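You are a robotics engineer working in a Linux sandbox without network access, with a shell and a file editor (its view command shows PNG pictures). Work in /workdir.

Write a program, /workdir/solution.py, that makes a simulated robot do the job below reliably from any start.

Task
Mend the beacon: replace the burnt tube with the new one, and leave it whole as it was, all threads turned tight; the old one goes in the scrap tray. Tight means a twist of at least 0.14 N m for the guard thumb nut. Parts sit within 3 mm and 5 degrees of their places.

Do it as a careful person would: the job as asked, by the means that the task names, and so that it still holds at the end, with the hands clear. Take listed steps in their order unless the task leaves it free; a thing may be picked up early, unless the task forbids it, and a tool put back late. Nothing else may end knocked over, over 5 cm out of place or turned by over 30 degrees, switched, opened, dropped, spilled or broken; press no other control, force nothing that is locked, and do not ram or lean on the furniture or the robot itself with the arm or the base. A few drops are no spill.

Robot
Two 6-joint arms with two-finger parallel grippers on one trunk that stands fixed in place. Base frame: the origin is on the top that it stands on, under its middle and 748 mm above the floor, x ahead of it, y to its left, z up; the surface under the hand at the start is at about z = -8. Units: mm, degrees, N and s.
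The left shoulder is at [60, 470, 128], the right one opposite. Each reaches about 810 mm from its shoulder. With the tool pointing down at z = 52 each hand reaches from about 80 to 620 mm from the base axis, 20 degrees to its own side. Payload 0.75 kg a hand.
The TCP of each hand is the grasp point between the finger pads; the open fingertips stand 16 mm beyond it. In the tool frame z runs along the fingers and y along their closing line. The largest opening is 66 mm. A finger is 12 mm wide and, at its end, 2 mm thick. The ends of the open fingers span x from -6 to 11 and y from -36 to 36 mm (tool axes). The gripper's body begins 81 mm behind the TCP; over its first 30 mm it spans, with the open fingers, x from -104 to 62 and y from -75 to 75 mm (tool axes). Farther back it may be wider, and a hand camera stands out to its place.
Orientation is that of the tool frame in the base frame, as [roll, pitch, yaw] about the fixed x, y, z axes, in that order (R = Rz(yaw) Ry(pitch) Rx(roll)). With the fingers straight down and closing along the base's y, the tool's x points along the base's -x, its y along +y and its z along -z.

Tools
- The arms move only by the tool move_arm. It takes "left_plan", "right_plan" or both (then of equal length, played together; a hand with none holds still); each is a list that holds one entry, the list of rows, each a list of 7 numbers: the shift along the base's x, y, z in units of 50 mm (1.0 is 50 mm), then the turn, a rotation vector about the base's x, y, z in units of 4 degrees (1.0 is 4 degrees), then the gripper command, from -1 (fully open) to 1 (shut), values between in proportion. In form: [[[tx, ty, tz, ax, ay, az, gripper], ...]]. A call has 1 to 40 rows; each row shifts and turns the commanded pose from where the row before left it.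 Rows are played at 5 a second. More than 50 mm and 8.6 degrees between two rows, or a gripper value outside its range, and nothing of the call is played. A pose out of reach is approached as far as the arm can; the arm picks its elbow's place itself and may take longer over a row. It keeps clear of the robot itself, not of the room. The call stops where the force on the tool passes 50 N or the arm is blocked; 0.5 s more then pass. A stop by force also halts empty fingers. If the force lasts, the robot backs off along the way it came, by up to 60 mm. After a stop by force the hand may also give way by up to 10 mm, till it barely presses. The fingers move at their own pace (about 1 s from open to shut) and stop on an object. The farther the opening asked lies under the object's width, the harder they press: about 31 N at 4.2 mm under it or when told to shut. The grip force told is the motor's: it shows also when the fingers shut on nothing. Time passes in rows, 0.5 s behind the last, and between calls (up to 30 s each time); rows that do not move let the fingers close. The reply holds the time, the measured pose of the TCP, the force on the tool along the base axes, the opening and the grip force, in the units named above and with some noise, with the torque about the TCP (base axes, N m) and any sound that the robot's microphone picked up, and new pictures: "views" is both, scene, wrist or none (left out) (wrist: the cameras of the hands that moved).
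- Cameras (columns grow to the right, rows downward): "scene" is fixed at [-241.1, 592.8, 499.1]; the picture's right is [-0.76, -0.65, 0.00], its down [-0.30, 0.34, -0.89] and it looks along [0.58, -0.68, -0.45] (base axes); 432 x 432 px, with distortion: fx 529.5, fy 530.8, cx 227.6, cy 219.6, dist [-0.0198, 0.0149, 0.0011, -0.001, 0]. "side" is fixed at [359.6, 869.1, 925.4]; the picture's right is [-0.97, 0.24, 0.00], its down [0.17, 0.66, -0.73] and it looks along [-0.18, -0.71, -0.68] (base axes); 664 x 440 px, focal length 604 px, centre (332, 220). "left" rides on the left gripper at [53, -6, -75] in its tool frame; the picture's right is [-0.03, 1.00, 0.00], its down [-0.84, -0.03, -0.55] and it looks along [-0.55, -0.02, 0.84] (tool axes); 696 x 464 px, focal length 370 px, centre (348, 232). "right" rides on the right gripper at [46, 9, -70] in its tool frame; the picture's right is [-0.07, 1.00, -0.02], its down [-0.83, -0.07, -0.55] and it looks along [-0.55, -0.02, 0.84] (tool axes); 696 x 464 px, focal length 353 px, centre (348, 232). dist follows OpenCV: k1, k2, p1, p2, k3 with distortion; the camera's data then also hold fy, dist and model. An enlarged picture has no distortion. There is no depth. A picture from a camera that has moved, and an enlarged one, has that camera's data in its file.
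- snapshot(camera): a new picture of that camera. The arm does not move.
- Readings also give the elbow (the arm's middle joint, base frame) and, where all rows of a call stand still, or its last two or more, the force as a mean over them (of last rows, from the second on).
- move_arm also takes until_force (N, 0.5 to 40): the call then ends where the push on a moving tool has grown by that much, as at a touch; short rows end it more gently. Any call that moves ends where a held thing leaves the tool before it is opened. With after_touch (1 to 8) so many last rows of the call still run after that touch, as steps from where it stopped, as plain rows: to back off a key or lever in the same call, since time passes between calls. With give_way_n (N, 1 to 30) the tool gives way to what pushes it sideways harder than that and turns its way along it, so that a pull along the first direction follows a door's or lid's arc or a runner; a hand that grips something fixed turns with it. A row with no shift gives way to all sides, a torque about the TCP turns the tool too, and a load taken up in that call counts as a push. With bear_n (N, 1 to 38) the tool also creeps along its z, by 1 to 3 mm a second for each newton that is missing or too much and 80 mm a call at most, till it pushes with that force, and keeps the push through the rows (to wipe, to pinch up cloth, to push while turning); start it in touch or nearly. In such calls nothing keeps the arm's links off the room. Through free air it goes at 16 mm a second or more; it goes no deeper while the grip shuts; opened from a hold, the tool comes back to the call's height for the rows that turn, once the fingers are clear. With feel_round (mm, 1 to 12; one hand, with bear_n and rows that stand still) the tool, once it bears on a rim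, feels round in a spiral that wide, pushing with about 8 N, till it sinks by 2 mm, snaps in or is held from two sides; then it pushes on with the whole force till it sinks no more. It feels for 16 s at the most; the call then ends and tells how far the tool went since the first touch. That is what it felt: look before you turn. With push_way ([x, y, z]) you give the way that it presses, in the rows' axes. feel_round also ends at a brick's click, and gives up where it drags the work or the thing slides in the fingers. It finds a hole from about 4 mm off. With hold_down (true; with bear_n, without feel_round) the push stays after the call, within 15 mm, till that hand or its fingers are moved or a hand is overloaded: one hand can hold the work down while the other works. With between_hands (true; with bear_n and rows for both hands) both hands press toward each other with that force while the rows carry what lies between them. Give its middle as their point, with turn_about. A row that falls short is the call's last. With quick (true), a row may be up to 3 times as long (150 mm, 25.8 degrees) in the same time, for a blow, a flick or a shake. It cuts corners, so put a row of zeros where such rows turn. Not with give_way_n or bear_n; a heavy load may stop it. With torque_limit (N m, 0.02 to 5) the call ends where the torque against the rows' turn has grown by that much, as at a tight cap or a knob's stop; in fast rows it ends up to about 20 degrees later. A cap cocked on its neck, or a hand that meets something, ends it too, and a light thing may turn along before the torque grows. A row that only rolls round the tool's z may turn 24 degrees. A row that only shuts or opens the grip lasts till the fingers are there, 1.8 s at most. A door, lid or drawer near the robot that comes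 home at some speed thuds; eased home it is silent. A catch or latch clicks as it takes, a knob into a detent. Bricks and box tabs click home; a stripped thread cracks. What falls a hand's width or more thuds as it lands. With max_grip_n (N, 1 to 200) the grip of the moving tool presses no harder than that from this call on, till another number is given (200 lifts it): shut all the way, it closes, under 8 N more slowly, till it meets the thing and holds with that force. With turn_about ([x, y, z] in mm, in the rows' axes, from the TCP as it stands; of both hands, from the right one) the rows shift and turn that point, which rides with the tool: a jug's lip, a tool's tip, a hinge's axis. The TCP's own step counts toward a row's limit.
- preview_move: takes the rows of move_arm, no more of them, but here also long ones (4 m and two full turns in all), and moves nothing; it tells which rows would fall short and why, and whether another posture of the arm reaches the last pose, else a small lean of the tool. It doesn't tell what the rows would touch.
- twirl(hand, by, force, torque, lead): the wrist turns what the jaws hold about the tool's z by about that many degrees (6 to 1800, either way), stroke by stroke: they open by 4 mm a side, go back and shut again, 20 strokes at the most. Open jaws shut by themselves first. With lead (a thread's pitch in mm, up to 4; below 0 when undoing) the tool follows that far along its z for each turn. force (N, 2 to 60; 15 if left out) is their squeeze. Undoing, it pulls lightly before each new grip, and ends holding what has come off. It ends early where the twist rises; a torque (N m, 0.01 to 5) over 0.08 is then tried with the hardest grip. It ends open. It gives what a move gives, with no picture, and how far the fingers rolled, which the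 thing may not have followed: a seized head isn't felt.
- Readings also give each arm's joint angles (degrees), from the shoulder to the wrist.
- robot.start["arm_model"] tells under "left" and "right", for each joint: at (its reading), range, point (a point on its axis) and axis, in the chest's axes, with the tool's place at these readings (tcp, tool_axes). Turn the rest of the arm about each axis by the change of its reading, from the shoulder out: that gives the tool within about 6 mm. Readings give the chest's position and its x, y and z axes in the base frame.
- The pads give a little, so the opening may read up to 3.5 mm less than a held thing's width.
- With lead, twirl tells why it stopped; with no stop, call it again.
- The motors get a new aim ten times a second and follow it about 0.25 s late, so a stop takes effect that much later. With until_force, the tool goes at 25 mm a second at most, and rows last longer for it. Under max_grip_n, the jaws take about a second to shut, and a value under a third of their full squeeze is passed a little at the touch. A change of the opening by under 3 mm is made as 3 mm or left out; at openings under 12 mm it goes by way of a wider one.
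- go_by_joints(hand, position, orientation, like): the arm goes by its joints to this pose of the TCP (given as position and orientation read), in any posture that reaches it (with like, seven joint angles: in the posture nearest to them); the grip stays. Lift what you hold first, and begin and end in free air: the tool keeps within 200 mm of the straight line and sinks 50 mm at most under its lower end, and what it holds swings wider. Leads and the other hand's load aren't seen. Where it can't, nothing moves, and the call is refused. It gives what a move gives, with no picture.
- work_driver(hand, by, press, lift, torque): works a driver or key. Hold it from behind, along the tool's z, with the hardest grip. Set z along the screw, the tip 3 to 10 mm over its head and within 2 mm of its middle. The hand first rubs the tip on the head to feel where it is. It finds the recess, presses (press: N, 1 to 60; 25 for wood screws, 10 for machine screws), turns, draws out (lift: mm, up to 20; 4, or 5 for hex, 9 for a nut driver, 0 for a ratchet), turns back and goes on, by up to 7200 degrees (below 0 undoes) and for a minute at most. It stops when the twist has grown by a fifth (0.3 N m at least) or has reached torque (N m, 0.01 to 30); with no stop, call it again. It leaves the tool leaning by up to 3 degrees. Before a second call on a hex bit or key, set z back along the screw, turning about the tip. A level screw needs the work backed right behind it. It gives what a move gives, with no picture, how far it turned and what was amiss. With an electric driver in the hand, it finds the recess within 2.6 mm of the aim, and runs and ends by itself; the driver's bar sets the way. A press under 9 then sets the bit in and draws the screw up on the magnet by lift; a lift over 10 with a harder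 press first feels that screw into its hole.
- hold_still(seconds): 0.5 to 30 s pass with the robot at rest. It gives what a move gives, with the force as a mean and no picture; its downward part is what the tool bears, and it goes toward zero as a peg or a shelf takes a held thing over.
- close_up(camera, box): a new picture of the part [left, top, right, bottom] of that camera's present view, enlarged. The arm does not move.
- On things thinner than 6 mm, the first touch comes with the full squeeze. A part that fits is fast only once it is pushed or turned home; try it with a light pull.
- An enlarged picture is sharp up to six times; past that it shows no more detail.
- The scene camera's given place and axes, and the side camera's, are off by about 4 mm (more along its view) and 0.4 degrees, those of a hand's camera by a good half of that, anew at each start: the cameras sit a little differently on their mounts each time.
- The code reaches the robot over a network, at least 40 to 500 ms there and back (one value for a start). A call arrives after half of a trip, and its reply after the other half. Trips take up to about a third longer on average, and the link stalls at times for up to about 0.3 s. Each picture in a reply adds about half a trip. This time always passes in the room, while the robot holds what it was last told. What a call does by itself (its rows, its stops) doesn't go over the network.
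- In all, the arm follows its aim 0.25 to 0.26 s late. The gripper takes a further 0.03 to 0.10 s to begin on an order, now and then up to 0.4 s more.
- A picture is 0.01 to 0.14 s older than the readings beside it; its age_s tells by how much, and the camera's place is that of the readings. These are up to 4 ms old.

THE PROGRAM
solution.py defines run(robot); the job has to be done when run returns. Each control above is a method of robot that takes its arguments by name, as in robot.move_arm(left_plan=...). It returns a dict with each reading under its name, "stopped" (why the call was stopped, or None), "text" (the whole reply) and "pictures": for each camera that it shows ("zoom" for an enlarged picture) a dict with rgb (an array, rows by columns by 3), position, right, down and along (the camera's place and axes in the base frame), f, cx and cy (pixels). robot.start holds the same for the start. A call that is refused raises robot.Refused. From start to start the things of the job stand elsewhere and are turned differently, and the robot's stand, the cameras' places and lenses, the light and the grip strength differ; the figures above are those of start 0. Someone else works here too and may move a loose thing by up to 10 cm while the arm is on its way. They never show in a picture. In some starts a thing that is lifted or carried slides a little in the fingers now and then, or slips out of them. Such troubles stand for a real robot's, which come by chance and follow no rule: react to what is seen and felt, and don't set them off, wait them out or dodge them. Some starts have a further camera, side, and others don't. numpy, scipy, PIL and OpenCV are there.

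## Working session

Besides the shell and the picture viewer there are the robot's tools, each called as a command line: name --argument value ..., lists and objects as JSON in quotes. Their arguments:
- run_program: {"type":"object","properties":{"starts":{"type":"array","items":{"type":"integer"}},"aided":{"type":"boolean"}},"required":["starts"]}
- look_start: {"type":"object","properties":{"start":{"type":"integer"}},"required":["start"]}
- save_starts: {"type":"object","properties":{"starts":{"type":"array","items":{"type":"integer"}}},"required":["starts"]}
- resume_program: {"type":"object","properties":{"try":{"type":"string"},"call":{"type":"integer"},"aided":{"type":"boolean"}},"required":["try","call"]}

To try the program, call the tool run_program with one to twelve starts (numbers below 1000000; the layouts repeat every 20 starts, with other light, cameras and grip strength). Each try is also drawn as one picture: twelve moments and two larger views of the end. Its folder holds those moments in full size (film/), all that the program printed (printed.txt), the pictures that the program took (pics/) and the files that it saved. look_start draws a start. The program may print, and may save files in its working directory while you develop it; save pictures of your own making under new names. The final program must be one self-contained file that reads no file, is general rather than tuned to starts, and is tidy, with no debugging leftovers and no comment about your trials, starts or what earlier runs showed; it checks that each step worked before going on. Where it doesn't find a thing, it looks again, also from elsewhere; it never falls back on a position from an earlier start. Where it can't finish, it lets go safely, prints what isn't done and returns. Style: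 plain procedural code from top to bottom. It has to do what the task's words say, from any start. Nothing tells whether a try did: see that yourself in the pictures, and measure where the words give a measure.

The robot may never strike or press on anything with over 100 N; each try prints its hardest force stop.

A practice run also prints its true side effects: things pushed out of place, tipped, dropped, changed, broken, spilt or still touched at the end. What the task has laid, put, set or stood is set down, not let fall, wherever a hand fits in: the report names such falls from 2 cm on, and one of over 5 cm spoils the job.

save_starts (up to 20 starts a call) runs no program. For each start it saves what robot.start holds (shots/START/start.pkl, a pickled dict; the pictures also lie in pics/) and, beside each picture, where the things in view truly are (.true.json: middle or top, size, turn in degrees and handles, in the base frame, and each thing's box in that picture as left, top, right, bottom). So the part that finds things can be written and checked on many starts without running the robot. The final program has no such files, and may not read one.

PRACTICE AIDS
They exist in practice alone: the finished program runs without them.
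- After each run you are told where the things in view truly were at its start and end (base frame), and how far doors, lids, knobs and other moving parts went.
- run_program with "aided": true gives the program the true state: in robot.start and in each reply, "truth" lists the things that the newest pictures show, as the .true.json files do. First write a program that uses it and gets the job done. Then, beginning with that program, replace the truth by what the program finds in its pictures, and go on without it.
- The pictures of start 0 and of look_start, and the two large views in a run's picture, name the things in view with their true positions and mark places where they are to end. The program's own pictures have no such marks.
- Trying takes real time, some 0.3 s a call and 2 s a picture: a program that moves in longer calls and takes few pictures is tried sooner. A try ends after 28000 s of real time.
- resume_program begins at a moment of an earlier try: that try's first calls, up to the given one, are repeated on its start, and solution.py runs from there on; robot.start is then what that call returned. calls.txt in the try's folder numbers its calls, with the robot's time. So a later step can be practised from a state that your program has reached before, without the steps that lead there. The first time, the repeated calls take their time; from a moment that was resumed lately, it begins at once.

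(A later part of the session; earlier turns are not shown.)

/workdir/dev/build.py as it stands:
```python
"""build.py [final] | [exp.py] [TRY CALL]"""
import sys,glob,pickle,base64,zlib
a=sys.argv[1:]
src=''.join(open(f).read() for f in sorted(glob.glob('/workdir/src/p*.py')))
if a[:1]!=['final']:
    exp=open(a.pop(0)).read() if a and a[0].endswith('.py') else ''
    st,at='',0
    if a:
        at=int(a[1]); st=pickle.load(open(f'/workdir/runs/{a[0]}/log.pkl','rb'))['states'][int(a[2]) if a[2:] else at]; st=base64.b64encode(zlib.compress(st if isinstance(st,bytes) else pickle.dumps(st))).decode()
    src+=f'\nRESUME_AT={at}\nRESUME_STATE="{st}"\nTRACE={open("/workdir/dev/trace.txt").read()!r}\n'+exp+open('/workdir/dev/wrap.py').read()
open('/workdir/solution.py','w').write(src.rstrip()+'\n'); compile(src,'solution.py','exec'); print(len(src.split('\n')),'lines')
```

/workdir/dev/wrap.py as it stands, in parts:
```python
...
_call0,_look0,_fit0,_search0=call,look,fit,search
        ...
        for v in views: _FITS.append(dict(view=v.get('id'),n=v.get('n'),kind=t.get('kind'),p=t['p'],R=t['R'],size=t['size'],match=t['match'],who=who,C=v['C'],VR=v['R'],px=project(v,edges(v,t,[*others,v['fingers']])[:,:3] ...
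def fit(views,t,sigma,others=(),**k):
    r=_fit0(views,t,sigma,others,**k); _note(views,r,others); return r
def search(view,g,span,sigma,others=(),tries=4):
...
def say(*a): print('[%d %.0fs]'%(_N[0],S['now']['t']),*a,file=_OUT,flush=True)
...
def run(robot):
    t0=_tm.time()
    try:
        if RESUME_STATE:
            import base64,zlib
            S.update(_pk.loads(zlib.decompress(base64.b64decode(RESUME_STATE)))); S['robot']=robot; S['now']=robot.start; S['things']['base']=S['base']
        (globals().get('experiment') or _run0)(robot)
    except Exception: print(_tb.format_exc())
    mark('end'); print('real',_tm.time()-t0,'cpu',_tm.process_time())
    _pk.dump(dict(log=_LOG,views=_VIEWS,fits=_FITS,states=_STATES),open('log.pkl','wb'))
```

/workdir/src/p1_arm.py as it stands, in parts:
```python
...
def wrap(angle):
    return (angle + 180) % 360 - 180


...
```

run_program --starts '[20,21,22,23,24,25,34,36,27,30,35,38]' --aided true

```text
start 20: the program ran to its end; ended at 182 s after 88 calls; force stops 0; side effects: none; picture: runs/035_start20/film.png
truly, at the start (base frame, mm): 
truly, at the end (base frame, mm): 
Traceback (most recent call last):
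  File "solution.py", line 2037, in run
    (globals().get('experiment') or _run0)(robot)
    ~~~~~~~~~~~~~~~~~~~~~~~~~~~~~~~~~~~~~~^^^^^^^
  File "solution.py", line 1960, in run
    work(job())
    ~~~~^^^^^^^
  File "solution.py", line 1945, in work
    step(*arguments)
    ~~~~^^^^^^^^^^^^
  File "solution.py", line 1588, in unscrew
    take_off(choose_stance(NUTS[name]), name, NUTS[name], nut_pose, turn_off)
    ~~~~~~~~^^^^^^^^^^^^^^^^^^^^^^^^^^^^^^^^^^^^^^^^^^^^^^^^^^^^^^^^^^^^^^^^^
  File "solution.py", line 2026, in g
    r=f(*a,**k); say(' '*2+name+_brief(a),'->',_brief(r)); return r
  File "solution.py", line 1323, in take_off
    t = sight_on_beacon(hand, kind, x, grasp)
  File "solution.py", line 2026, in g
    r=f(*a,**k); say(' '*2+name+_brief(a),'->',_brief(r)); return r
  File "solution.py", line 1150, in sight_on_beacon
    view = approach_base(hand, *grasp(seated(kind, x)), body(seated(kind, x))[:, 2].max())
  File "solution.py", line 1140, in approach_base
    if follow_base(view):
       ~~~~~~~~~~~^^^^^^
  File "solution.py", line 1101, in follow_base
    rim = fit([view], block, [1, 1, 3, 0, 0, 1], [rest, *others], (5, 3, 2, 2))
TypeError: fit() takes from 3 to 4 positional arguments but 5 were given

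real 257.9463164806366 cpu 40.006340695

start 21: the program ran to its end; ended at 196 s after 120 calls; force stops 0; side effects: none; picture: runs/035_start21/film.png
truly, at the start (base frame, mm): beacon base middle [228.0, -30.0, 27.0], turned -59.0 degrees; new tube middle [273.0, 100.0, 14.0], turned -36.0 degrees; amber dome middle [228.0, -30.0, 69.0], turned -59.0 degrees; wire guard middle [228.0, -30.0, 82.0], turned -59.0 degrees; guard thumb nut middle [199.0, 20.0, 46.0], turned -59.0 degrees; guard thumb nut middle [258.0, -80.0, 46.0], turned -59.0 degrees; scrap top [277.0, -273.0, 3.0], turned -95.0 degrees; scrap tray middle [277.0, -273.0, 16.0], turned -95.0 degrees; leaflet middle [478.0, 108.0, 141.0], turned -92.0 degrees; alarm clock middle [495.0, -515.0, 72.0], turned -116.0 degrees; spare tube holder middle [266.0, 338.0, 9.0], turned -55.0 degrees
truly, at the end (base frame, mm): beacon base middle [228.0, -30.0, 27.0], turned -59.0 degrees; new tube middle [398.0, -335.0, 29.0], turned -89.0 degrees; amber dome middle [228.0, -30.0, 69.0], turned -59.0 degrees; wire guard middle [228.0, -30.0, 82.0], turned -59.0 degrees; guard thumb nut middle [199.0, 20.0, 46.0], turned -59.0 degrees; guard thumb nut middle [258.0, -80.0, 46.0], turned -59.0 degrees; scrap top [277.0, -273.0, 3.0], turned -95.0 degrees; scrap tray middle [277.0, -273.0, 16.0], turned -95.0 degrees; leaflet middle [478.0, 108.0, 141.0], turned -92.0 degrees; spare tube holder middle [266.0, 338.0, 9.0], turned -55.0 degrees; fuse bin middle [444.0, 512.0, 64.0], turned -108.0 degrees
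Traceback (most recent call last):
  File "solution.py", line 2037, in run
    (globals().get('experiment') or _run0)(robot)
    ~~~~~~~~~~~~~~~~~~~~~~~~~~~~~~~~~~~~~~^^^^^^^
  File "solution.py", line 1960, in run
    work(job())
    ~~~~^^^^^^^
  File "solution.py", line 1945, in work
    step(*arguments)
    ~~~~^^^^^^^^^^^^
  File "solution.py", line 1588, in unscrew
    take_off(choose_stance(NUTS[name]), name, NUTS[name], nut_pose, turn_off)
    ~~~~~~~~^^^^^^^^^^^^^^^^^^^^^^^^^^^^^^^^^^^^^^^^^^^^^^^^^^^^^^^^^^^^^^^^^
  File "solution.py", line 2026, in g
    r=f(*a,**k); say(' '*2+name+_brief(a),'->',_brief(r)); return r
  File "solution.py", line 1323, in take_off
    t = sight_on_beacon(hand, kind, x, grasp)
  File "solution.py", line 2026, in g
    r=f(*a,**k); say(' '*2+name+_brief(a),'->',_brief(r)); return r
  File "solution.py", line 1150, in sight_on_beacon
    view = approach_base(hand, *grasp(seated(kind, x)), body(seated(kind, x))[:, 2].max())
  File "solution.py", line 1140, in approach_base
    if follow_base(view):
       ~~~~~~~~~~~^^^^^^
  File "solution.py", line 1101, in follow_base
    rim = fit([view], block, [1, 1, 3, 0, 0, 1], [rest, *others], (5, 3, 2, 2))
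TypeError: fit() takes from 3 to 4 positional arguments but 5 were given

real 286.3533048629761 cpu 46.630417131

start 22: the program ran to its end; ended at 202 s after 121 calls; force stops 0; side effects: none; picture: runs/035_start22/film.png
truly, at the start (base frame, mm): beacon base middle [157.0, 206.0, 25.0], turned -96.0 degrees; new tube middle [432.0, 437.0, 13.0], turned -145.0 degrees; amber dome middle [157.0, 206.0, 67.0], turned -96.0 degrees; wire guard middle [157.0, 206.0, 80.0], turned -96.0 degrees; guard thumb nut middle [163.0, 263.0, 46.0], turned 36.0 degrees; guard thumb nut middle [152.0, 148.0, 46.0], turned 144.0 degrees; scrap top [406.0, -192.0, 2.0], turned -71.0 degrees; alarm clock middle [652.0, -440.0, 75.0], turned -127.0 degrees; spare tube holder middle [334.0, 418.0, 7.0], turned -121.0 degrees; scrap tray middle [406.0, -192.0, 17.0], turned -71.0 degrees; fuse bin middle [490.0, 631.0, 65.0], turned -90.0 degrees; leaflet middle [521.0, 130.0, 134.0], turned -86.0 degrees
truly, at the end (base frame, mm): beacon base middle [157.0, 206.0, 25.0], turned -96.0 degrees; new tube middle [303.0, 183.0, 28.0], turned -110.0 degrees; amber dome middle [157.0, 206.0, 67.0], turned -96.0 degrees; wire guard middle [157.0, 206.0, 80.0], turned -96.0 degrees; guard thumb nut middle [163.0, 263.0, 46.0], turned 36.0 degrees; guard thumb nut middle [152.0, 148.0, 46.0], turned 144.0 degrees; scrap top [406.0, -192.0, 2.0], turned -71.0 degrees; spare tube holder middle [334.0, 418.0, 7.0], turned -121.0 degrees; leaflet middle [521.0, 130.0, 134.0], turned -86.0 degrees; scrap tray middle [406.0, -192.0, 17.0], turned -71.0 degrees; alarm clock middle [652.0, -440.0, 75.0], turned -127.0 degrees
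Traceback (most recent call last):
  File "solution.py", line 2037, in run
    (globals().get('experiment') or _run0)(robot)
    ~~~~~~~~~~~~~~~~~~~~~~~~~~~~~~~~~~~~~~^^^^^^^
  File "solution.py", line 1960, in run
    work(job())
    ~~~~^^^^^^^
  File "solution.py", line 1945, in work
    step(*arguments)
    ~~~~^^^^^^^^^^^^
  File "solution.py", line 1588, in unscrew
    take_off(choose_stance(NUTS[name]), name, NUTS[name], nut_pose, turn_off)
    ~~~~~~~~^^^^^^^^^^^^^^^^^^^^^^^^^^^^^^^^^^^^^^^^^^^^^^^^^^^^^^^^^^^^^^^^^
  File "solution.py", line 2026, in g
    r=f(*a,**k); say(' '*2+name+_brief(a),'->',_brief(r)); return r
  File "solution.py", line 1323, in take_off
    t = sight_on_beacon(hand, kind, x, grasp)
  File "solution.py", line 2026, in g
    r=f(*a,**k); say(' '*2+name+_brief(a),'->',_brief(r)); return r
  File "solution.py", line 1150, in sight_on_beacon
    view = approach_base(hand, *grasp(seated(kind, x)), body(seated(kind, x))[:, 2].max())
  File "solution.py", line 1140, in approach_base
    if follow_base(view):
       ~~~~~~~~~~~^^^^^^
  File "solution.py", line 1101, in follow_base
    rim = fit([view], block, [1, 1, 3, 0, 0, 1], [rest, *others], (5, 3, 2, 2))
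TypeError: fit() takes from 3 to 4 positional arguments but 5 were given

real 289.2935791015625 cpu 44.606247204

start 23: the program ran to its end; ended at 153 s after 86 calls; force stops 0; side effects: none; picture: runs/035_start23/film.png
truly, at the start (base frame, mm): beacon base middle [241.0, 7.0, 22.0], turned -76.0 degrees; new tube middle [164.0, 276.0, 9.0], turned -135.0 degrees; amber dome middle [241.0, 6.0, 66.0], turned -76.0 degrees; wire guard middle [241.0, 7.0, 79.0], turned -76.0 degrees; guard thumb nut middle [226.0, 65.0, 44.0], turned 96.0 degrees; guard thumb nut middle [255.0, -51.0, 44.0], turned -10.0 degrees; scrap top [284.0, -259.0, -2.0], turned -95.0 degrees; leaflet middle [469.0, 81.0, 121.0], turned -99.0 degrees; scrap tray middle [284.0, -259.0, 13.0], turned -95.0 degrees; spare tube holder middle [304.0, 351.0, 33.0], turned -93.0 degrees; alarm clock middle [431.0, -556.0, 73.0], turned -159.0 degrees
truly, at the end (base frame, mm): beacon base middle [241.0, 7.0, 22.0], turned -76.0 degrees; new tube middle [99.0, 151.0, 25.0], turned 12.0 degrees; amber dome middle [241.0, 6.0, 66.0], turned -76.0 degrees; wire guard middle [241.0, 7.0, 79.0], turned -76.0 degrees; guard thumb nut middle [226.0, 65.0, 44.0], turned 96.0 degrees; guard thumb nut middle [255.0, -51.0, 44.0], turned -10.0 degrees; scrap top [284.0, -259.0, -2.0], turned -95.0 degrees; scrap tray middle [284.0, -259.0, 13.0], turned -95.0 degrees; leaflet middle [469.0, 81.0, 121.0], turned -99.0 degrees; spare tube holder middle [304.0, 351.0, 33.0], turned -93.0 degrees; fuse bin middle [537.0, 514.0, 54.0], turned -95.0 degrees
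Traceback (most recent call last):
  File "solution.py", line 2037, in run
    (globals().get('experiment') or _run0)(robot)
    ~~~~~~~~~~~~~~~~~~~~~~~~~~~~~~~~~~~~~~^^^^^^^
  File "solution.py", line 1960, in run
    work(job())
    ~~~~^^^^^^^
  File "solution.py", line 1945, in work
    step(*arguments)
    ~~~~^^^^^^^^^^^^
  File "solution.py", line 1588, in unscrew
    take_off(choose_stance(NUTS[name]), name, NUTS[name], nut_pose, turn_off)
    ~~~~~~~~^^^^^^^^^^^^^^^^^^^^^^^^^^^^^^^^^^^^^^^^^^^^^^^^^^^^^^^^^^^^^^^^^
  File "solution.py", line 2026, in g
    r=f(*a,**k); say(' '*2+name+_brief(a),'->',_brief(r)); return r
  File "solution.py", line 1323, in take_off
    t = sight_on_beacon(hand, kind, x, grasp)
  File "solution.py", line 2026, in g
    r=f(*a,**k); say(' '*2+name+_brief(a),'->',_brief(r)); return r
  File "solution.py", line 1150, in sight_on_beacon
    view = approach_base(hand, *grasp(seated(kind, x)), body(seated(kind, x))[:, 2].max())
  File "solution.py", line 1140, in approach_base
    if follow_base(view):
       ~~~~~~~~~~~^^^^^^
  File "solution.py", line 1101, in follow_base
    rim = fit([view], block, [1, 1, 3, 0, 0, 1], [rest, *others], (5, 3, 2, 2))
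TypeError: fit() takes from 3 to 4 positional arguments but 5 were given

real 227.3047034740448 cpu 36.732117675

start 24: the program ran to its end; ended at 192 s after 116 calls; force stops 0; side effects: none; picture: runs/035_start24/film.png
truly, at the start (base frame, mm): beacon base middle [151.0, 179.0, 25.0], turned -29.0 degrees; new tube middle [265.0, 234.0, 12.0], turned -110.0 degrees; amber dome middle [151.0, 179.0, 68.0], turned -29.0 degrees; wire guard middle [151.0, 179.0, 81.0], turned -29.0 degrees; guard thumb nut middle [100.0, 207.0, 46.0], turned -173.0 degrees; guard thumb nut middle [202.0, 150.0, 46.0], turned 95.0 degrees; scrap top [354.0, -195.0, 1.0], turned -94.0 degrees; fuse bin middle [355.0, 619.0, 58.0], turned -77.0 degrees; spare tube holder middle [247.0, 396.0, 7.0], turned -123.0 degrees; alarm clock middle [662.0, -427.0, 71.0], turned -59.0 degrees; scrap tray middle [354.0, -195.0, 15.0], turned -94.0 degrees; leaflet middle [463.0, 181.0, 126.0], turned -75.0 degrees
truly, at the end (base frame, mm): beacon base middle [151.0, 179.0, 25.0], turned -29.0 degrees; new tube middle [297.0, 129.0, 27.0], turned -42.0 degrees; amber dome middle [151.0, 179.0, 68.0], turned -29.0 degrees; wire guard middle [151.0, 179.0, 81.0], turned -29.0 degrees; guard thumb nut middle [100.0, 207.0, 46.0], turned -173.0 degrees; guard thumb nut middle [202.0, 150.0, 46.0], turned 95.0 degrees; scrap top [354.0, -195.0, 1.0], turned -94.0 degrees; leaflet middle [463.0, 181.0, 126.0], turned -75.0 degrees; spare tube holder middle [247.0, 396.0, 7.0], turned -123.0 degrees; scrap tray middle [354.0, -195.0, 15.0], turned -94.0 degrees; alarm clock middle [662.0, -427.0, 71.0], turned -59.0 degrees
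Traceback (most recent call last):
  File "solution.py", line 2037, in run
    (globals().get('experiment') or _run0)(robot)
    ~~~~~~~~~~~~~~~~~~~~~~~~~~~~~~~~~~~~~~^^^^^^^
  File "solution.py", line 1960, in run
    work(job())
    ~~~~^^^^^^^
  File "solution.py", line 1945, in work
    step(*arguments)
    ~~~~^^^^^^^^^^^^
  File "solution.py", line 1588, in unscrew
    take_off(choose_stance(NUTS[name]), name, NUTS[name], nut_pose, turn_off)
    ~~~~~~~~^^^^^^^^^^^^^^^^^^^^^^^^^^^^^^^^^^^^^^^^^^^^^^^^^^^^^^^^^^^^^^^^^
  File "solution.py", line 2026, in g
    r=f(*a,**k); say(' '*2+name+_brief(a),'->',_brief(r)); return r
  File "solution.py", line 1323, in take_off
    t = sight_on_beacon(hand, kind, x, grasp)
  File "solution.py", line 2026, in g
    r=f(*a,**k); say(' '*2+name+_brief(a),'->',_brief(r)); return r
  File "solution.py", line 1150, in sight_on_beacon
    view = approach_base(hand, *grasp(seated(kind, x)), body(seated(kind, x))[:, 2].max())
  File "solution.py", line 1140, in approach_base
    if follow_base(view):
       ~~~~~~~~~~~^^^^^^
  File "solution.py", line 1101, in follow_base
    rim = fit([view], block, [1, 1, 3, 0, 0, 1], [rest, *others], (5, 3, 2, 2))
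TypeError: fit() takes from 3 to 4 positional arguments but 5 were given

real 267.02278685569763 cpu 38.804100179

start 25: the program ran to its end; ended at 220 s after 120 calls; force stops 0; side effects: none; picture: runs/035_start25/film.png
truly, at the start (base frame, mm): beacon base middle [249.0, 62.0, 20.0], turned -127.0 degrees; new tube middle [403.0, 134.0, 8.0], turned -33.0 degrees; amber dome middle [249.0, 61.0, 64.0], turned -128.0 degrees; wire guard middle [249.0, 61.0, 77.0], turned -127.0 degrees; guard thumb nut middle [286.0, 109.0, 42.0], turned 128.0 degrees; guard thumb nut middle [213.0, 15.0, 42.0], turned 9.0 degrees; scrap top [362.0, -290.0, -4.0], turned -95.0 degrees; spare tube holder middle [392.0, 253.0, 2.0], turned -88.0 degrees; scrap tray middle [362.0, -290.0, 10.0], turned -95.0 degrees; leaflet middle [577.0, 49.0, 117.0], turned -87.0 degrees; fuse bin middle [573.0, 527.0, 60.0], turned -80.0 degrees
truly, at the end (base frame, mm): beacon base middle [249.0, 62.0, 20.0], turned -127.0 degrees; new tube middle [271.0, 249.0, 23.0], turned 92.0 degrees; amber dome middle [249.0, 61.0, 64.0], turned -128.0 degrees; wire guard middle [249.0, 61.0, 77.0], turned -127.0 degrees; guard thumb nut middle [286.0, 109.0, 42.0], turned 128.0 degrees; guard thumb nut middle [213.0, 15.0, 42.0], turned 9.0 degrees; scrap top [362.0, -290.0, -4.0], turned -95.0 degrees; scrap tray middle [362.0, -290.0, 10.0], turned -95.0 degrees; spare tube holder middle [392.0, 253.0, 2.0], turned -88.0 degrees; leaflet middle [577.0, 49.0, 117.0], turned -87.0 degrees
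Traceback (most recent call last):
  File "solution.py", line 2037, in run
    (globals().get('experiment') or _run0)(robot)
    ~~~~~~~~~~~~~~~~~~~~~~~~~~~~~~~~~~~~~~^^^^^^^
  File "solution.py", line 1960, in run
    work(job())
    ~~~~^^^^^^^
  File "solution.py", line 1945, in work
    step(*arguments)
    ~~~~^^^^^^^^^^^^
  File "solution.py", line 1588, in unscrew
    take_off(choose_stance(NUTS[name]), name, NUTS[name], nut_pose, turn_off)
    ~~~~~~~~^^^^^^^^^^^^^^^^^^^^^^^^^^^^^^^^^^^^^^^^^^^^^^^^^^^^^^^^^^^^^^^^^
  File "solution.py", line 2026, in g
    r=f(*a,**k); say(' '*2+name+_brief(a),'->',_brief(r)); return r
  File "solution.py", line 1323, in take_off
    t = sight_on_beacon(hand, kind, x, grasp)
  File "solution.py", line 2026, in g
    r=f(*a,**k); say(' '*2+name+_brief(a),'->',_brief(r)); return r
  File "solution.py", line 1150, in sight_on_beacon
    view = approach_base(hand, *grasp(seated(kind, x)), body(seated(kind, x))[:, 2].max())
  File "solution.py", line 1140, in approach_base
    if follow_base(view):
       ~~~~~~~~~~~^^^^^^
  File "solution.py", line 1101, in follow_base
    rim = fit([view], block, [1, 1, 3, 0, 0, 1], [rest, *others], (5, 3, 2, 2))
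TypeError: fit() takes from 3 to 4 positional arguments but 5 were given

real 305.3939416408539 cpu 59.678008973

start 34: the program ran to its end; ended at 197 s after 117 calls; force stops 0; side effects: none; picture: runs/035_start34/film.png
truly, at the start (base frame, mm): beacon base middle [298.0, 183.0, 24.0], turned -96.0 degrees; new tube middle [369.0, -48.0, 11.0], turned -76.0 degrees; amber dome middle [298.0, 183.0, 69.0], turned -95.0 degrees; wire guard middle [298.0, 183.0, 83.0], turned -96.0 degrees; guard thumb nut middle [305.0, 244.0, 47.0], turned 127.0 degrees; guard thumb nut middle [291.0, 121.0, 45.0], turned -96.0 degrees; scrap top [305.0, -173.0, -2.0], turned -64.0 degrees; spare tube holder middle [478.0, 242.0, 5.0], turned -123.0 degrees; alarm clock middle [546.0, -604.0, 67.0], turned -112.0 degrees; scrap tray middle [305.0, -173.0, 11.0], turned -64.0 degrees
truly, at the end (base frame, mm): beacon base middle [298.0, 183.0, 24.0], turned -96.0 degrees; new tube middle [128.0, 107.0, 27.0], turned -7.0 degrees; amber dome middle [298.0, 183.0, 69.0], turned -95.0 degrees; wire guard middle [298.0, 183.0, 83.0], turned -96.0 degrees; guard thumb nut middle [305.0, 244.0, 47.0], turned 127.0 degrees; guard thumb nut middle [291.0, 121.0, 45.0], turned -96.0 degrees; scrap top [305.0, -173.0, -2.0], turned -64.0 degrees; spare tube holder middle [478.0, 242.0, 5.0], turned -123.0 degrees; scrap tray middle [305.0, -173.0, 11.0], turned -64.0 degrees; leaflet middle [576.0, -124.0, 125.0], turned -103.0 degrees
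Traceback (most recent call last):
  File "solution.py", line 2037, in run
    (globals().get('experiment') or _run0)(robot)
    ~~~~~~~~~~~~~~~~~~~~~~~~~~~~~~~~~~~~~~^^^^^^^
  File "solution.py", line 1960, in run
    work(job())
    ~~~~^^^^^^^
  File "solution.py", line 1945, in work
    step(*arguments)
    ~~~~^^^^^^^^^^^^
  File "solution.py", line 1588, in unscrew
    take_off(choose_stance(NUTS[name]), name, NUTS[name], nut_pose, turn_off)
    ~~~~~~~~^^^^^^^^^^^^^^^^^^^^^^^^^^^^^^^^^^^^^^^^^^^^^^^^^^^^^^^^^^^^^^^^^
  File "solution.py", line 2026, in g
    r=f(*a,**k); say(' '*2+name+_brief(a),'->',_brief(r)); return r
  File "solution.py", line 1323, in take_off
    t = sight_on_beacon(hand, kind, x, grasp)
  File "solution.py", line 2026, in g
    r=f(*a,**k); say(' '*2+name+_brief(a),'->',_brief(r)); return r
  File "solution.py", line 1150, in sight_on_beacon
    view = approach_base(hand, *grasp(seated(kind, x)), body(seated(kind, x))[:, 2].max())
  File "solution.py", line 1140, in approach_base
    if follow_base(view):
       ~~~~~~~~~~~^^^^^^
  File "solution.py", line 1101, in follow_base
    rim = fit([view], block, [1, 1, 3, 0, 0, 1], [rest, *others], (5, 3, 2, 2))
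TypeError: fit() takes from 3 to 4 positional arguments but 5 were given

real 293.16236114501953 cpu 44.852701603

start 36: the program ran to its end; ended at 181 s after 115 calls; force stops 0; side effects: none; picture: runs/035_start36/film.png
truly, at the start (base frame, mm): beacon base middle [218.0, 113.0, 24.0], turned -48.0 degrees; new tube middle [120.0, 226.0, 12.0], turned -102.0 degrees; amber dome middle [218.0, 113.0, 67.0], turned -48.0 degrees; wire guard middle [218.0, 113.0, 80.0], turned -48.0 degrees; guard thumb nut middle [179.0, 156.0, 45.0], turned -37.0 degrees; guard thumb nut middle [258.0, 70.0, 46.0], turned 98.0 degrees; scrap top [345.0, -169.0, 1.0], turned -81.0 degrees; leaflet middle [470.0, 123.0, 132.0], turned -76.0 degrees; scrap tray middle [345.0, -169.0, 14.0], turned -81.0 degrees; spare tube holder middle [234.0, 424.0, 6.0], turned -100.0 degrees; fuse bin middle [336.0, 659.0, 63.0], turned -128.0 degrees
truly, at the end (base frame, mm): beacon base middle [218.0, 113.0, 24.0], turned -48.0 degrees; new tube middle [106.0, 210.0, 27.0], turned -85.0 degrees; amber dome middle [218.0, 113.0, 67.0], turned -48.0 degrees; wire guard middle [218.0, 113.0, 80.0], turned -48.0 degrees; guard thumb nut middle [179.0, 156.0, 45.0], turned -37.0 degrees; guard thumb nut middle [258.0, 70.0, 46.0], turned 98.0 degrees; scrap top [345.0, -169.0, 1.0], turned -81.0 degrees; leaflet middle [470.0, 123.0, 132.0], turned -76.0 degrees; scrap tray middle [345.0, -169.0, 14.0], turned -81.0 degrees; spare tube holder middle [234.0, 424.0, 6.0], turned -100.0 degrees; alarm clock middle [629.0, -299.0, 70.0], turned -49.0 degrees
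Traceback (most recent call last):
  File "solution.py", line 2037, in run
    (globals().get('experiment') or _run0)(robot)
    ~~~~~~~~~~~~~~~~~~~~~~~~~~~~~~~~~~~~~~^^^^^^^
  File "solution.py", line 1960, in run
    work(job())
    ~~~~^^^^^^^
  File "solution.py", line 1945, in work
    step(*arguments)
    ~~~~^^^^^^^^^^^^
  File "solution.py", line 1588, in unscrew
    take_off(choose_stance(NUTS[name]), name, NUTS[name], nut_pose, turn_off)
    ~~~~~~~~^^^^^^^^^^^^^^^^^^^^^^^^^^^^^^^^^^^^^^^^^^^^^^^^^^^^^^^^^^^^^^^^^
  File "solution.py", line 2026, in g
    r=f(*a,**k); say(' '*2+name+_brief(a),'->',_brief(r)); return r
  File "solution.py", line 1323, in take_off
    t = sight_on_beacon(hand, kind, x, grasp)
  File "solution.py", line 2026, in g
    r=f(*a,**k); say(' '*2+name+_brief(a),'->',_brief(r)); return r
  File "solution.py", line 1150, in sight_on_beacon
    view = approach_base(hand, *grasp(seated(kind, x)), body(seated(kind, x))[:, 2].max())
  File "solution.py", line 1140, in approach_base
    if follow_base(view):
       ~~~~~~~~~~~^^^^^^
  File "solution.py", line 1101, in follow_base
    rim = fit([view], block, [1, 1, 3, 0, 0, 1], [rest, *others], (5, 3, 2, 2))
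TypeError: fit() takes from 3 to 4 positional arguments but 5 were given

real 255.91603326797485 cpu 42.529141021

start 27: the program ran to its end; ended at 165 s after 86 calls; force stops 0; side effects: none; picture: runs/035_start27/film.png
truly, at the start (base frame, mm): beacon base middle [150.0, 6.0, 24.0], turned -89.0 degrees; new tube middle [207.0, 337.0, 11.0], turned 157.0 degrees; amber dome middle [150.0, 6.0, 66.0], turned -89.0 degrees; wire guard middle [150.0, 6.0, 80.0], turned -89.0 degrees; guard thumb nut middle [149.0, 64.0, 44.0], turned -89.0 degrees; guard thumb nut middle [150.0, -53.0, 44.0], turned 51.0 degrees; scrap top [259.0, -253.0, 0.0], turned -105.0 degrees; leaflet middle [471.0, 152.0, 135.0], turned -96.0 degrees; scrap tray middle [259.0, -253.0, 13.0], turned -105.0 degrees; spare tube holder middle [312.0, 406.0, 34.0], turned 140.0 degrees; alarm clock middle [483.0, -537.0, 67.0], turned -127.0 degrees
truly, at the end (base frame, mm): beacon base middle [150.0, 6.0, 24.0], turned -89.0 degrees; new tube middle [281.0, 169.0, 26.0], turned -67.0 degrees; amber dome middle [150.0, 6.0, 66.0], turned -89.0 degrees; wire guard middle [150.0, 6.0, 80.0], turned -89.0 degrees; guard thumb nut middle [149.0, 64.0, 44.0], turned -89.0 degrees; guard thumb nut middle [150.0, -53.0, 44.0], turned 51.0 degrees; scrap top [259.0, -253.0, 0.0], turned -105.0 degrees; scrap tray middle [259.0, -253.0, 13.0], turned -105.0 degrees; spare tube holder middle [312.0, 406.0, 34.0], turned 140.0 degrees; leaflet middle [471.0, 152.0, 135.0], turned -96.0 degrees; fuse bin middle [477.0, 583.0, 63.0], turned -102.0 degrees
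Traceback (most recent call last):
  File "solution.py", line 2037, in run
    (globals().get('experiment') or _run0)(robot)
    ~~~~~~~~~~~~~~~~~~~~~~~~~~~~~~~~~~~~~~^^^^^^^
  File "solution.py", line 1960, in run
    work(job())
    ~~~~^^^^^^^
  File "solution.py", line 1945, in work
    step(*arguments)
    ~~~~^^^^^^^^^^^^
  File "solution.py", line 1588, in unscrew
    take_off(choose_stance(NUTS[name]), name, NUTS[name], nut_pose, turn_off)
    ~~~~~~~~^^^^^^^^^^^^^^^^^^^^^^^^^^^^^^^^^^^^^^^^^^^^^^^^^^^^^^^^^^^^^^^^^
  File "solution.py", line 2026, in g
    r=f(*a,**k); say(' '*2+name+_brief(a),'->',_brief(r)); return r
  File "solution.py", line 1323, in take_off
    t = sight_on_beacon(hand, kind, x, grasp)
  File "solution.py", line 2026, in g
    r=f(*a,**k); say(' '*2+name+_brief(a),'->',_brief(r)); return r
  File "solution.py", line 1150, in sight_on_beacon
    view = approach_base(hand, *grasp(seated(kind, x)), body(seated(kind, x))[:, 2].max())
  File "solution.py", line 1140, in approach_base
    if follow_base(view):
       ~~~~~~~~~~~^^^^^^
  File "solution.py", line 1101, in follow_base
    rim = fit([view], block, [1, 1, 3, 0, 0, 1], [rest, *others], (5, 3, 2, 2))
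TypeError: fit() takes from 3 to 4 positional arguments but 5 were given

real 259.5118250846863 cpu 38.16335587

start 30: the program ran to its end; ended at 195 s after 116 calls; force stops 0; side effects: none; picture: runs/035_start30/film.png
truly, at the start (base frame, mm): beacon base middle [287.0, 93.0, 27.0], turned -120.0 degrees; new tube middle [290.0, 226.0, 14.0], turned -38.0 degrees; amber dome middle [286.0, 92.0, 73.0], turned -120.0 degrees; wire guard middle [287.0, 93.0, 87.0], turned -120.0 degrees; guard thumb nut middle [318.0, 147.0, 49.0], turned -120.0 degrees; guard thumb nut middle [255.0, 40.0, 50.0], turned -166.0 degrees; scrap top [229.0, -145.0, 2.0], turned -171.0 degrees; spare tube holder middle [380.0, 284.0, 8.0], turned -45.0 degrees; leaflet middle [512.0, -22.0, 139.0], turned -107.0 degrees; scrap tray middle [229.0, -145.0, 14.0], turned -171.0 degrees; fuse bin middle [634.0, 415.0, 61.0], turned -82.0 degrees
truly, at the end (base frame, mm): beacon base middle [287.0, 93.0, 27.0], turned -120.0 degrees; new tube middle [102.0, 109.0, 30.0], turned -6.0 degrees; amber dome middle [286.0, 92.0, 73.0], turned -120.0 degrees; wire guard middle [287.0, 93.0, 87.0], turned -120.0 degrees; guard thumb nut middle [318.0, 147.0, 49.0], turned -120.0 degrees; guard thumb nut middle [255.0, 40.0, 50.0], turned -166.0 degrees; scrap top [229.0, -145.0, 2.0], turned -171.0 degrees; scrap tray middle [229.0, -145.0, 14.0], turned -171.0 degrees; leaflet middle [512.0, -22.0, 139.0], turned -107.0 degrees; spare tube holder middle [380.0, 284.0, 8.0], turned -45.0 degrees; alarm clock middle [426.0, -568.0, 76.0], turned -172.0 degrees
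Traceback (most recent call last):
  File "solution.py", line 2037, in run
    (globals().get('experiment') or _run0)(robot)
    ~~~~~~~~~~~~~~~~~~~~~~~~~~~~~~~~~~~~~~^^^^^^^
  File "solution.py", line 1960, in run
    work(job())
    ~~~~^^^^^^^
  File "solution.py", line 1945, in work
    step(*arguments)
    ~~~~^^^^^^^^^^^^
  File "solution.py", line 1588, in unscrew
    take_off(choose_stance(NUTS[name]), name, NUTS[name], nut_pose, turn_off)
    ~~~~~~~~^^^^^^^^^^^^^^^^^^^^^^^^^^^^^^^^^^^^^^^^^^^^^^^^^^^^^^^^^^^^^^^^^
  File "solution.py", line 2026, in g
    r=f(*a,**k); say(' '*2+name+_brief(a),'->',_brief(r)); return r
  File "solution.py", line 1323, in take_off
    t = sight_on_beacon(hand, kind, x, grasp)
  File "solution.py", line 2026, in g
    r=f(*a,**k); say(' '*2+name+_brief(a),'->',_brief(r)); return r
  File "solution.py", line 1150, in sight_on_beacon
    view = approach_base(hand, *grasp(seated(kind, x)), body(seated(kind, x))[:, 2].max())
  File "solution.py", line 1140, in approach_base
    if follow_base(view):
       ~~~~~~~~~~~^^^^^^
  File "solution.py", line 1101, in follow_base
    rim = fit([view], block, [1, 1, 3, 0, 0, 1], [rest, *others], (5, 3, 2, 2))
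TypeError: fit() takes from 3 to 4 positional arguments but 5 were given

real 284.0448076725006 cpu 47.53945895

start 35: the program ran to its end; ended at 189 s after 122 calls; force stops 0; side effects: none; picture: runs/035_start35/film.png
truly, at the start (base frame, mm): beacon base middle [161.0, 46.0, 24.0], turned -65.0 degrees; new tube middle [27.0, 242.0, 11.0], turned -118.0 degrees; amber dome middle [160.0, 47.0, 68.0], turned -65.0 degrees; wire guard middle [160.0, 47.0, 81.0], turned -65.0 degrees; guard thumb nut middle [135.0, 100.0, 46.0], turned -108.0 degrees; guard thumb nut middle [186.0, -8.0, 45.0], turned 107.0 degrees; scrap top [186.0, -234.0, 0.0], turned -89.0 degrees; leaflet middle [380.0, -4.0, 131.0], turned -91.0 degrees; spare tube holder middle [267.0, 336.0, 35.0], turned -23.0 degrees; scrap tray middle [186.0, -234.0, 15.0], turned -89.0 degrees; alarm clock middle [384.0, -496.0, 77.0], turned -122.0 degrees; fuse bin middle [402.0, 544.0, 62.0], turned -93.0 degrees
truly, at the end (base frame, mm): beacon base middle [161.0, 46.0, 24.0], turned -65.0 degrees; new tube middle [413.0, 392.0, 27.0], turned -47.0 degrees; amber dome middle [160.0, 47.0, 68.0], turned -65.0 degrees; wire guard middle [160.0, 47.0, 81.0], turned -65.0 degrees; guard thumb nut middle [135.0, 100.0, 46.0], turned -108.0 degrees; guard thumb nut middle [186.0, -8.0, 45.0], turned 107.0 degrees; scrap top [186.0, -234.0, 0.0], turned -89.0 degrees; leaflet middle [380.0, -4.0, 131.0], turned -91.0 degrees; scrap tray middle [186.0, -234.0, 15.0], turned -89.0 degrees; spare tube holder middle [267.0, 336.0, 35.0], turned -23.0 degrees; fuse bin middle [402.0, 544.0, 62.0], turned -93.0 degrees
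Traceback (most recent call last):
  File "solution.py", line 2037, in run
    (globals().get('experiment') or _run0)(robot)
    ~~~~~~~~~~~~~~~~~~~~~~~~~~~~~~~~~~~~~~^^^^^^^
  File "solution.py", line 1960, in run
    work(job())
    ~~~~^^^^^^^
  File "solution.py", line 1945, in work
    step(*arguments)
    ~~~~^^^^^^^^^^^^
  File "solution.py", line 1588, in unscrew
    take_off(choose_stance(NUTS[name]), name, NUTS[name], nut_pose, turn_off)
    ~~~~~~~~^^^^^^^^^^^^^^^^^^^^^^^^^^^^^^^^^^^^^^^^^^^^^^^^^^^^^^^^^^^^^^^^^
  File "solution.py", line 2026, in g
    r=f(*a,**k); say(' '*2+name+_brief(a),'->',_brief(r)); return r
  File "solution.py", line 1323, in take_off
    t = sight_on_beacon(hand, kind, x, grasp)
  File "solution.py", line 2026, in g
    r=f(*a,**k); say(' '*2+name+_brief(a),'->',_brief(r)); return r
  File "solution.py", line 1150, in sight_on_beacon
    view = approach_base(hand, *grasp(seated(kind, x)), body(seated(kind, x))[:, 2].max())
  File "solution.py", line 1140, in approach_base
    if follow_base(view):
       ~~~~~~~~~~~^^^^^^
  File "solution.py", line 1101, in follow_base
    rim = fit([view], block, [1, 1, 3, 0, 0, 1], [rest, *others], (5, 3, 2, 2))
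TypeError: fit() takes from 3 to 4 positional arguments but 5 were given

real 275.3930962085724 cpu 41.298216678

start 38: the program ran to its end; ended at 242 s after 127 calls; force stops 0; side effects: none; picture: runs/035_start38/film.png
truly, at the start (base frame, mm): beacon base middle [208.0, 59.0, 23.0], turned -45.0 degrees; new tube middle [401.0, 42.0, 11.0], turned -44.0 degrees; amber dome middle [208.0, 59.0, 65.0], turned -45.0 degrees; wire guard middle [208.0, 59.0, 78.0], turned -45.0 degrees; guard thumb nut middle [168.0, 100.0, 43.0], turned -45.0 degrees; guard thumb nut middle [249.0, 18.0, 43.0], turned -45.0 degrees; scrap top [318.0, -140.0, 0.0], turned -84.0 degrees; spare tube holder middle [309.0, 200.0, 33.0], turned -18.0 degrees; scrap tray middle [318.0, -140.0, 14.0], turned -84.0 degrees; leaflet middle [579.0, -47.0, 135.0], turned -90.0 degrees; fuse bin middle [543.0, 412.0, 62.0], turned -87.0 degrees
truly, at the end (base frame, mm): beacon base middle [208.0, 59.0, 23.0], turned -45.0 degrees; new tube middle [376.0, 275.0, 26.0], turned 145.0 degrees; amber dome middle [208.0, 59.0, 65.0], turned -45.0 degrees; wire guard middle [208.0, 59.0, 78.0], turned -45.0 degrees; guard thumb nut middle [168.0, 100.0, 43.0], turned -45.0 degrees; guard thumb nut middle [249.0, 18.0, 43.0], turned -45.0 degrees; scrap top [318.0, -140.0, 0.0], turned -84.0 degrees; scrap tray middle [318.0, -140.0, 14.0], turned -84.0 degrees; spare tube holder middle [309.0, 200.0, 33.0], turned -18.0 degrees; leaflet middle [579.0, -47.0, 135.0], turned -90.0 degrees; fuse bin middle [543.0, 412.0, 62.0], turned -87.0 degrees
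Traceback (most recent call last):
  File "solution.py", line 2037, in run
    (globals().get('experiment') or _run0)(robot)
    ~~~~~~~~~~~~~~~~~~~~~~~~~~~~~~~~~~~~~~^^^^^^^
  File "solution.py", line 1960, in run
    work(job())
    ~~~~^^^^^^^
  File "solution.py", line 1945, in work
    step(*arguments)
    ~~~~^^^^^^^^^^^^
  File "solution.py", line 1588, in unscrew
    take_off(choose_stance(NUTS[name]), name, NUTS[name], nut_pose, turn_off)
    ~~~~~~~~^^^^^^^^^^^^^^^^^^^^^^^^^^^^^^^^^^^^^^^^^^^^^^^^^^^^^^^^^^^^^^^^^
  File "solution.py", line 2026, in g
    r=f(*a,**k); say(' '*2+name+_brief(a),'->',_brief(r)); return r
  File "solution.py", line 1323, in take_off
    t = sight_on_beacon(hand, kind, x, grasp)
  File "solution.py", line 2026, in g
    r=f(*a,**k); say(' '*2+name+_brief(a),'->',_brief(r)); return r
  File "solution.py", line 1150, in sight_on_beacon
    view = approach_base(hand, *grasp(seated(kind, x)), body(seated(kind, x))[:, 2].max())
  File "solution.py", line 1140, in approach_base
    if follow_base(view):
       ~~~~~~~~~~~^^^^^^
  File "solution.py", line 1101, in follow_base
    rim = fit([view], block, [1, 1, 3, 0, 0, 1], [rest, *others], (5, 3, 2, 2))
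TypeError: fit() takes from 3 to 4 positional arguments but 5 were given

real 310.48613953590393 cpu 44.556425439
```

```bash
cd /workdir && python - <<'E'
s=open('dev/wrap.py').read()
s=s.replace("def fit(views,t,sigma,others=(),**k):\n    r=_fit0(views,t,sigma,others,**k)","def fit(views,t,sigma,others=(),*a,**k):\n    r=_fit0(views,t,sigma,others,*a,**k)\n    if a: return r\n    pass")
s=s.replace("except Exception: print(_tb.format_exc())","except Exception as e: say(_tb.format_exc()); print(repr(e)[:200],[f.name for f in _tb.extract_tb(e.__traceback__)][-3:])")
s=s.replace("print('real',_tm.time()-t0,'cpu',_tm.process_time())","say('real',_tm.time()-t0,'cpu',_tm.process_time())")
open('dev/wrap.py','w').write(s)
E
python dev/build.py; df -h /workdir | tail -1; du -sh runs
```

```text
2043 lines
/dev/vda        252G  6.1G   76G   8% /
4.4G	runs
```

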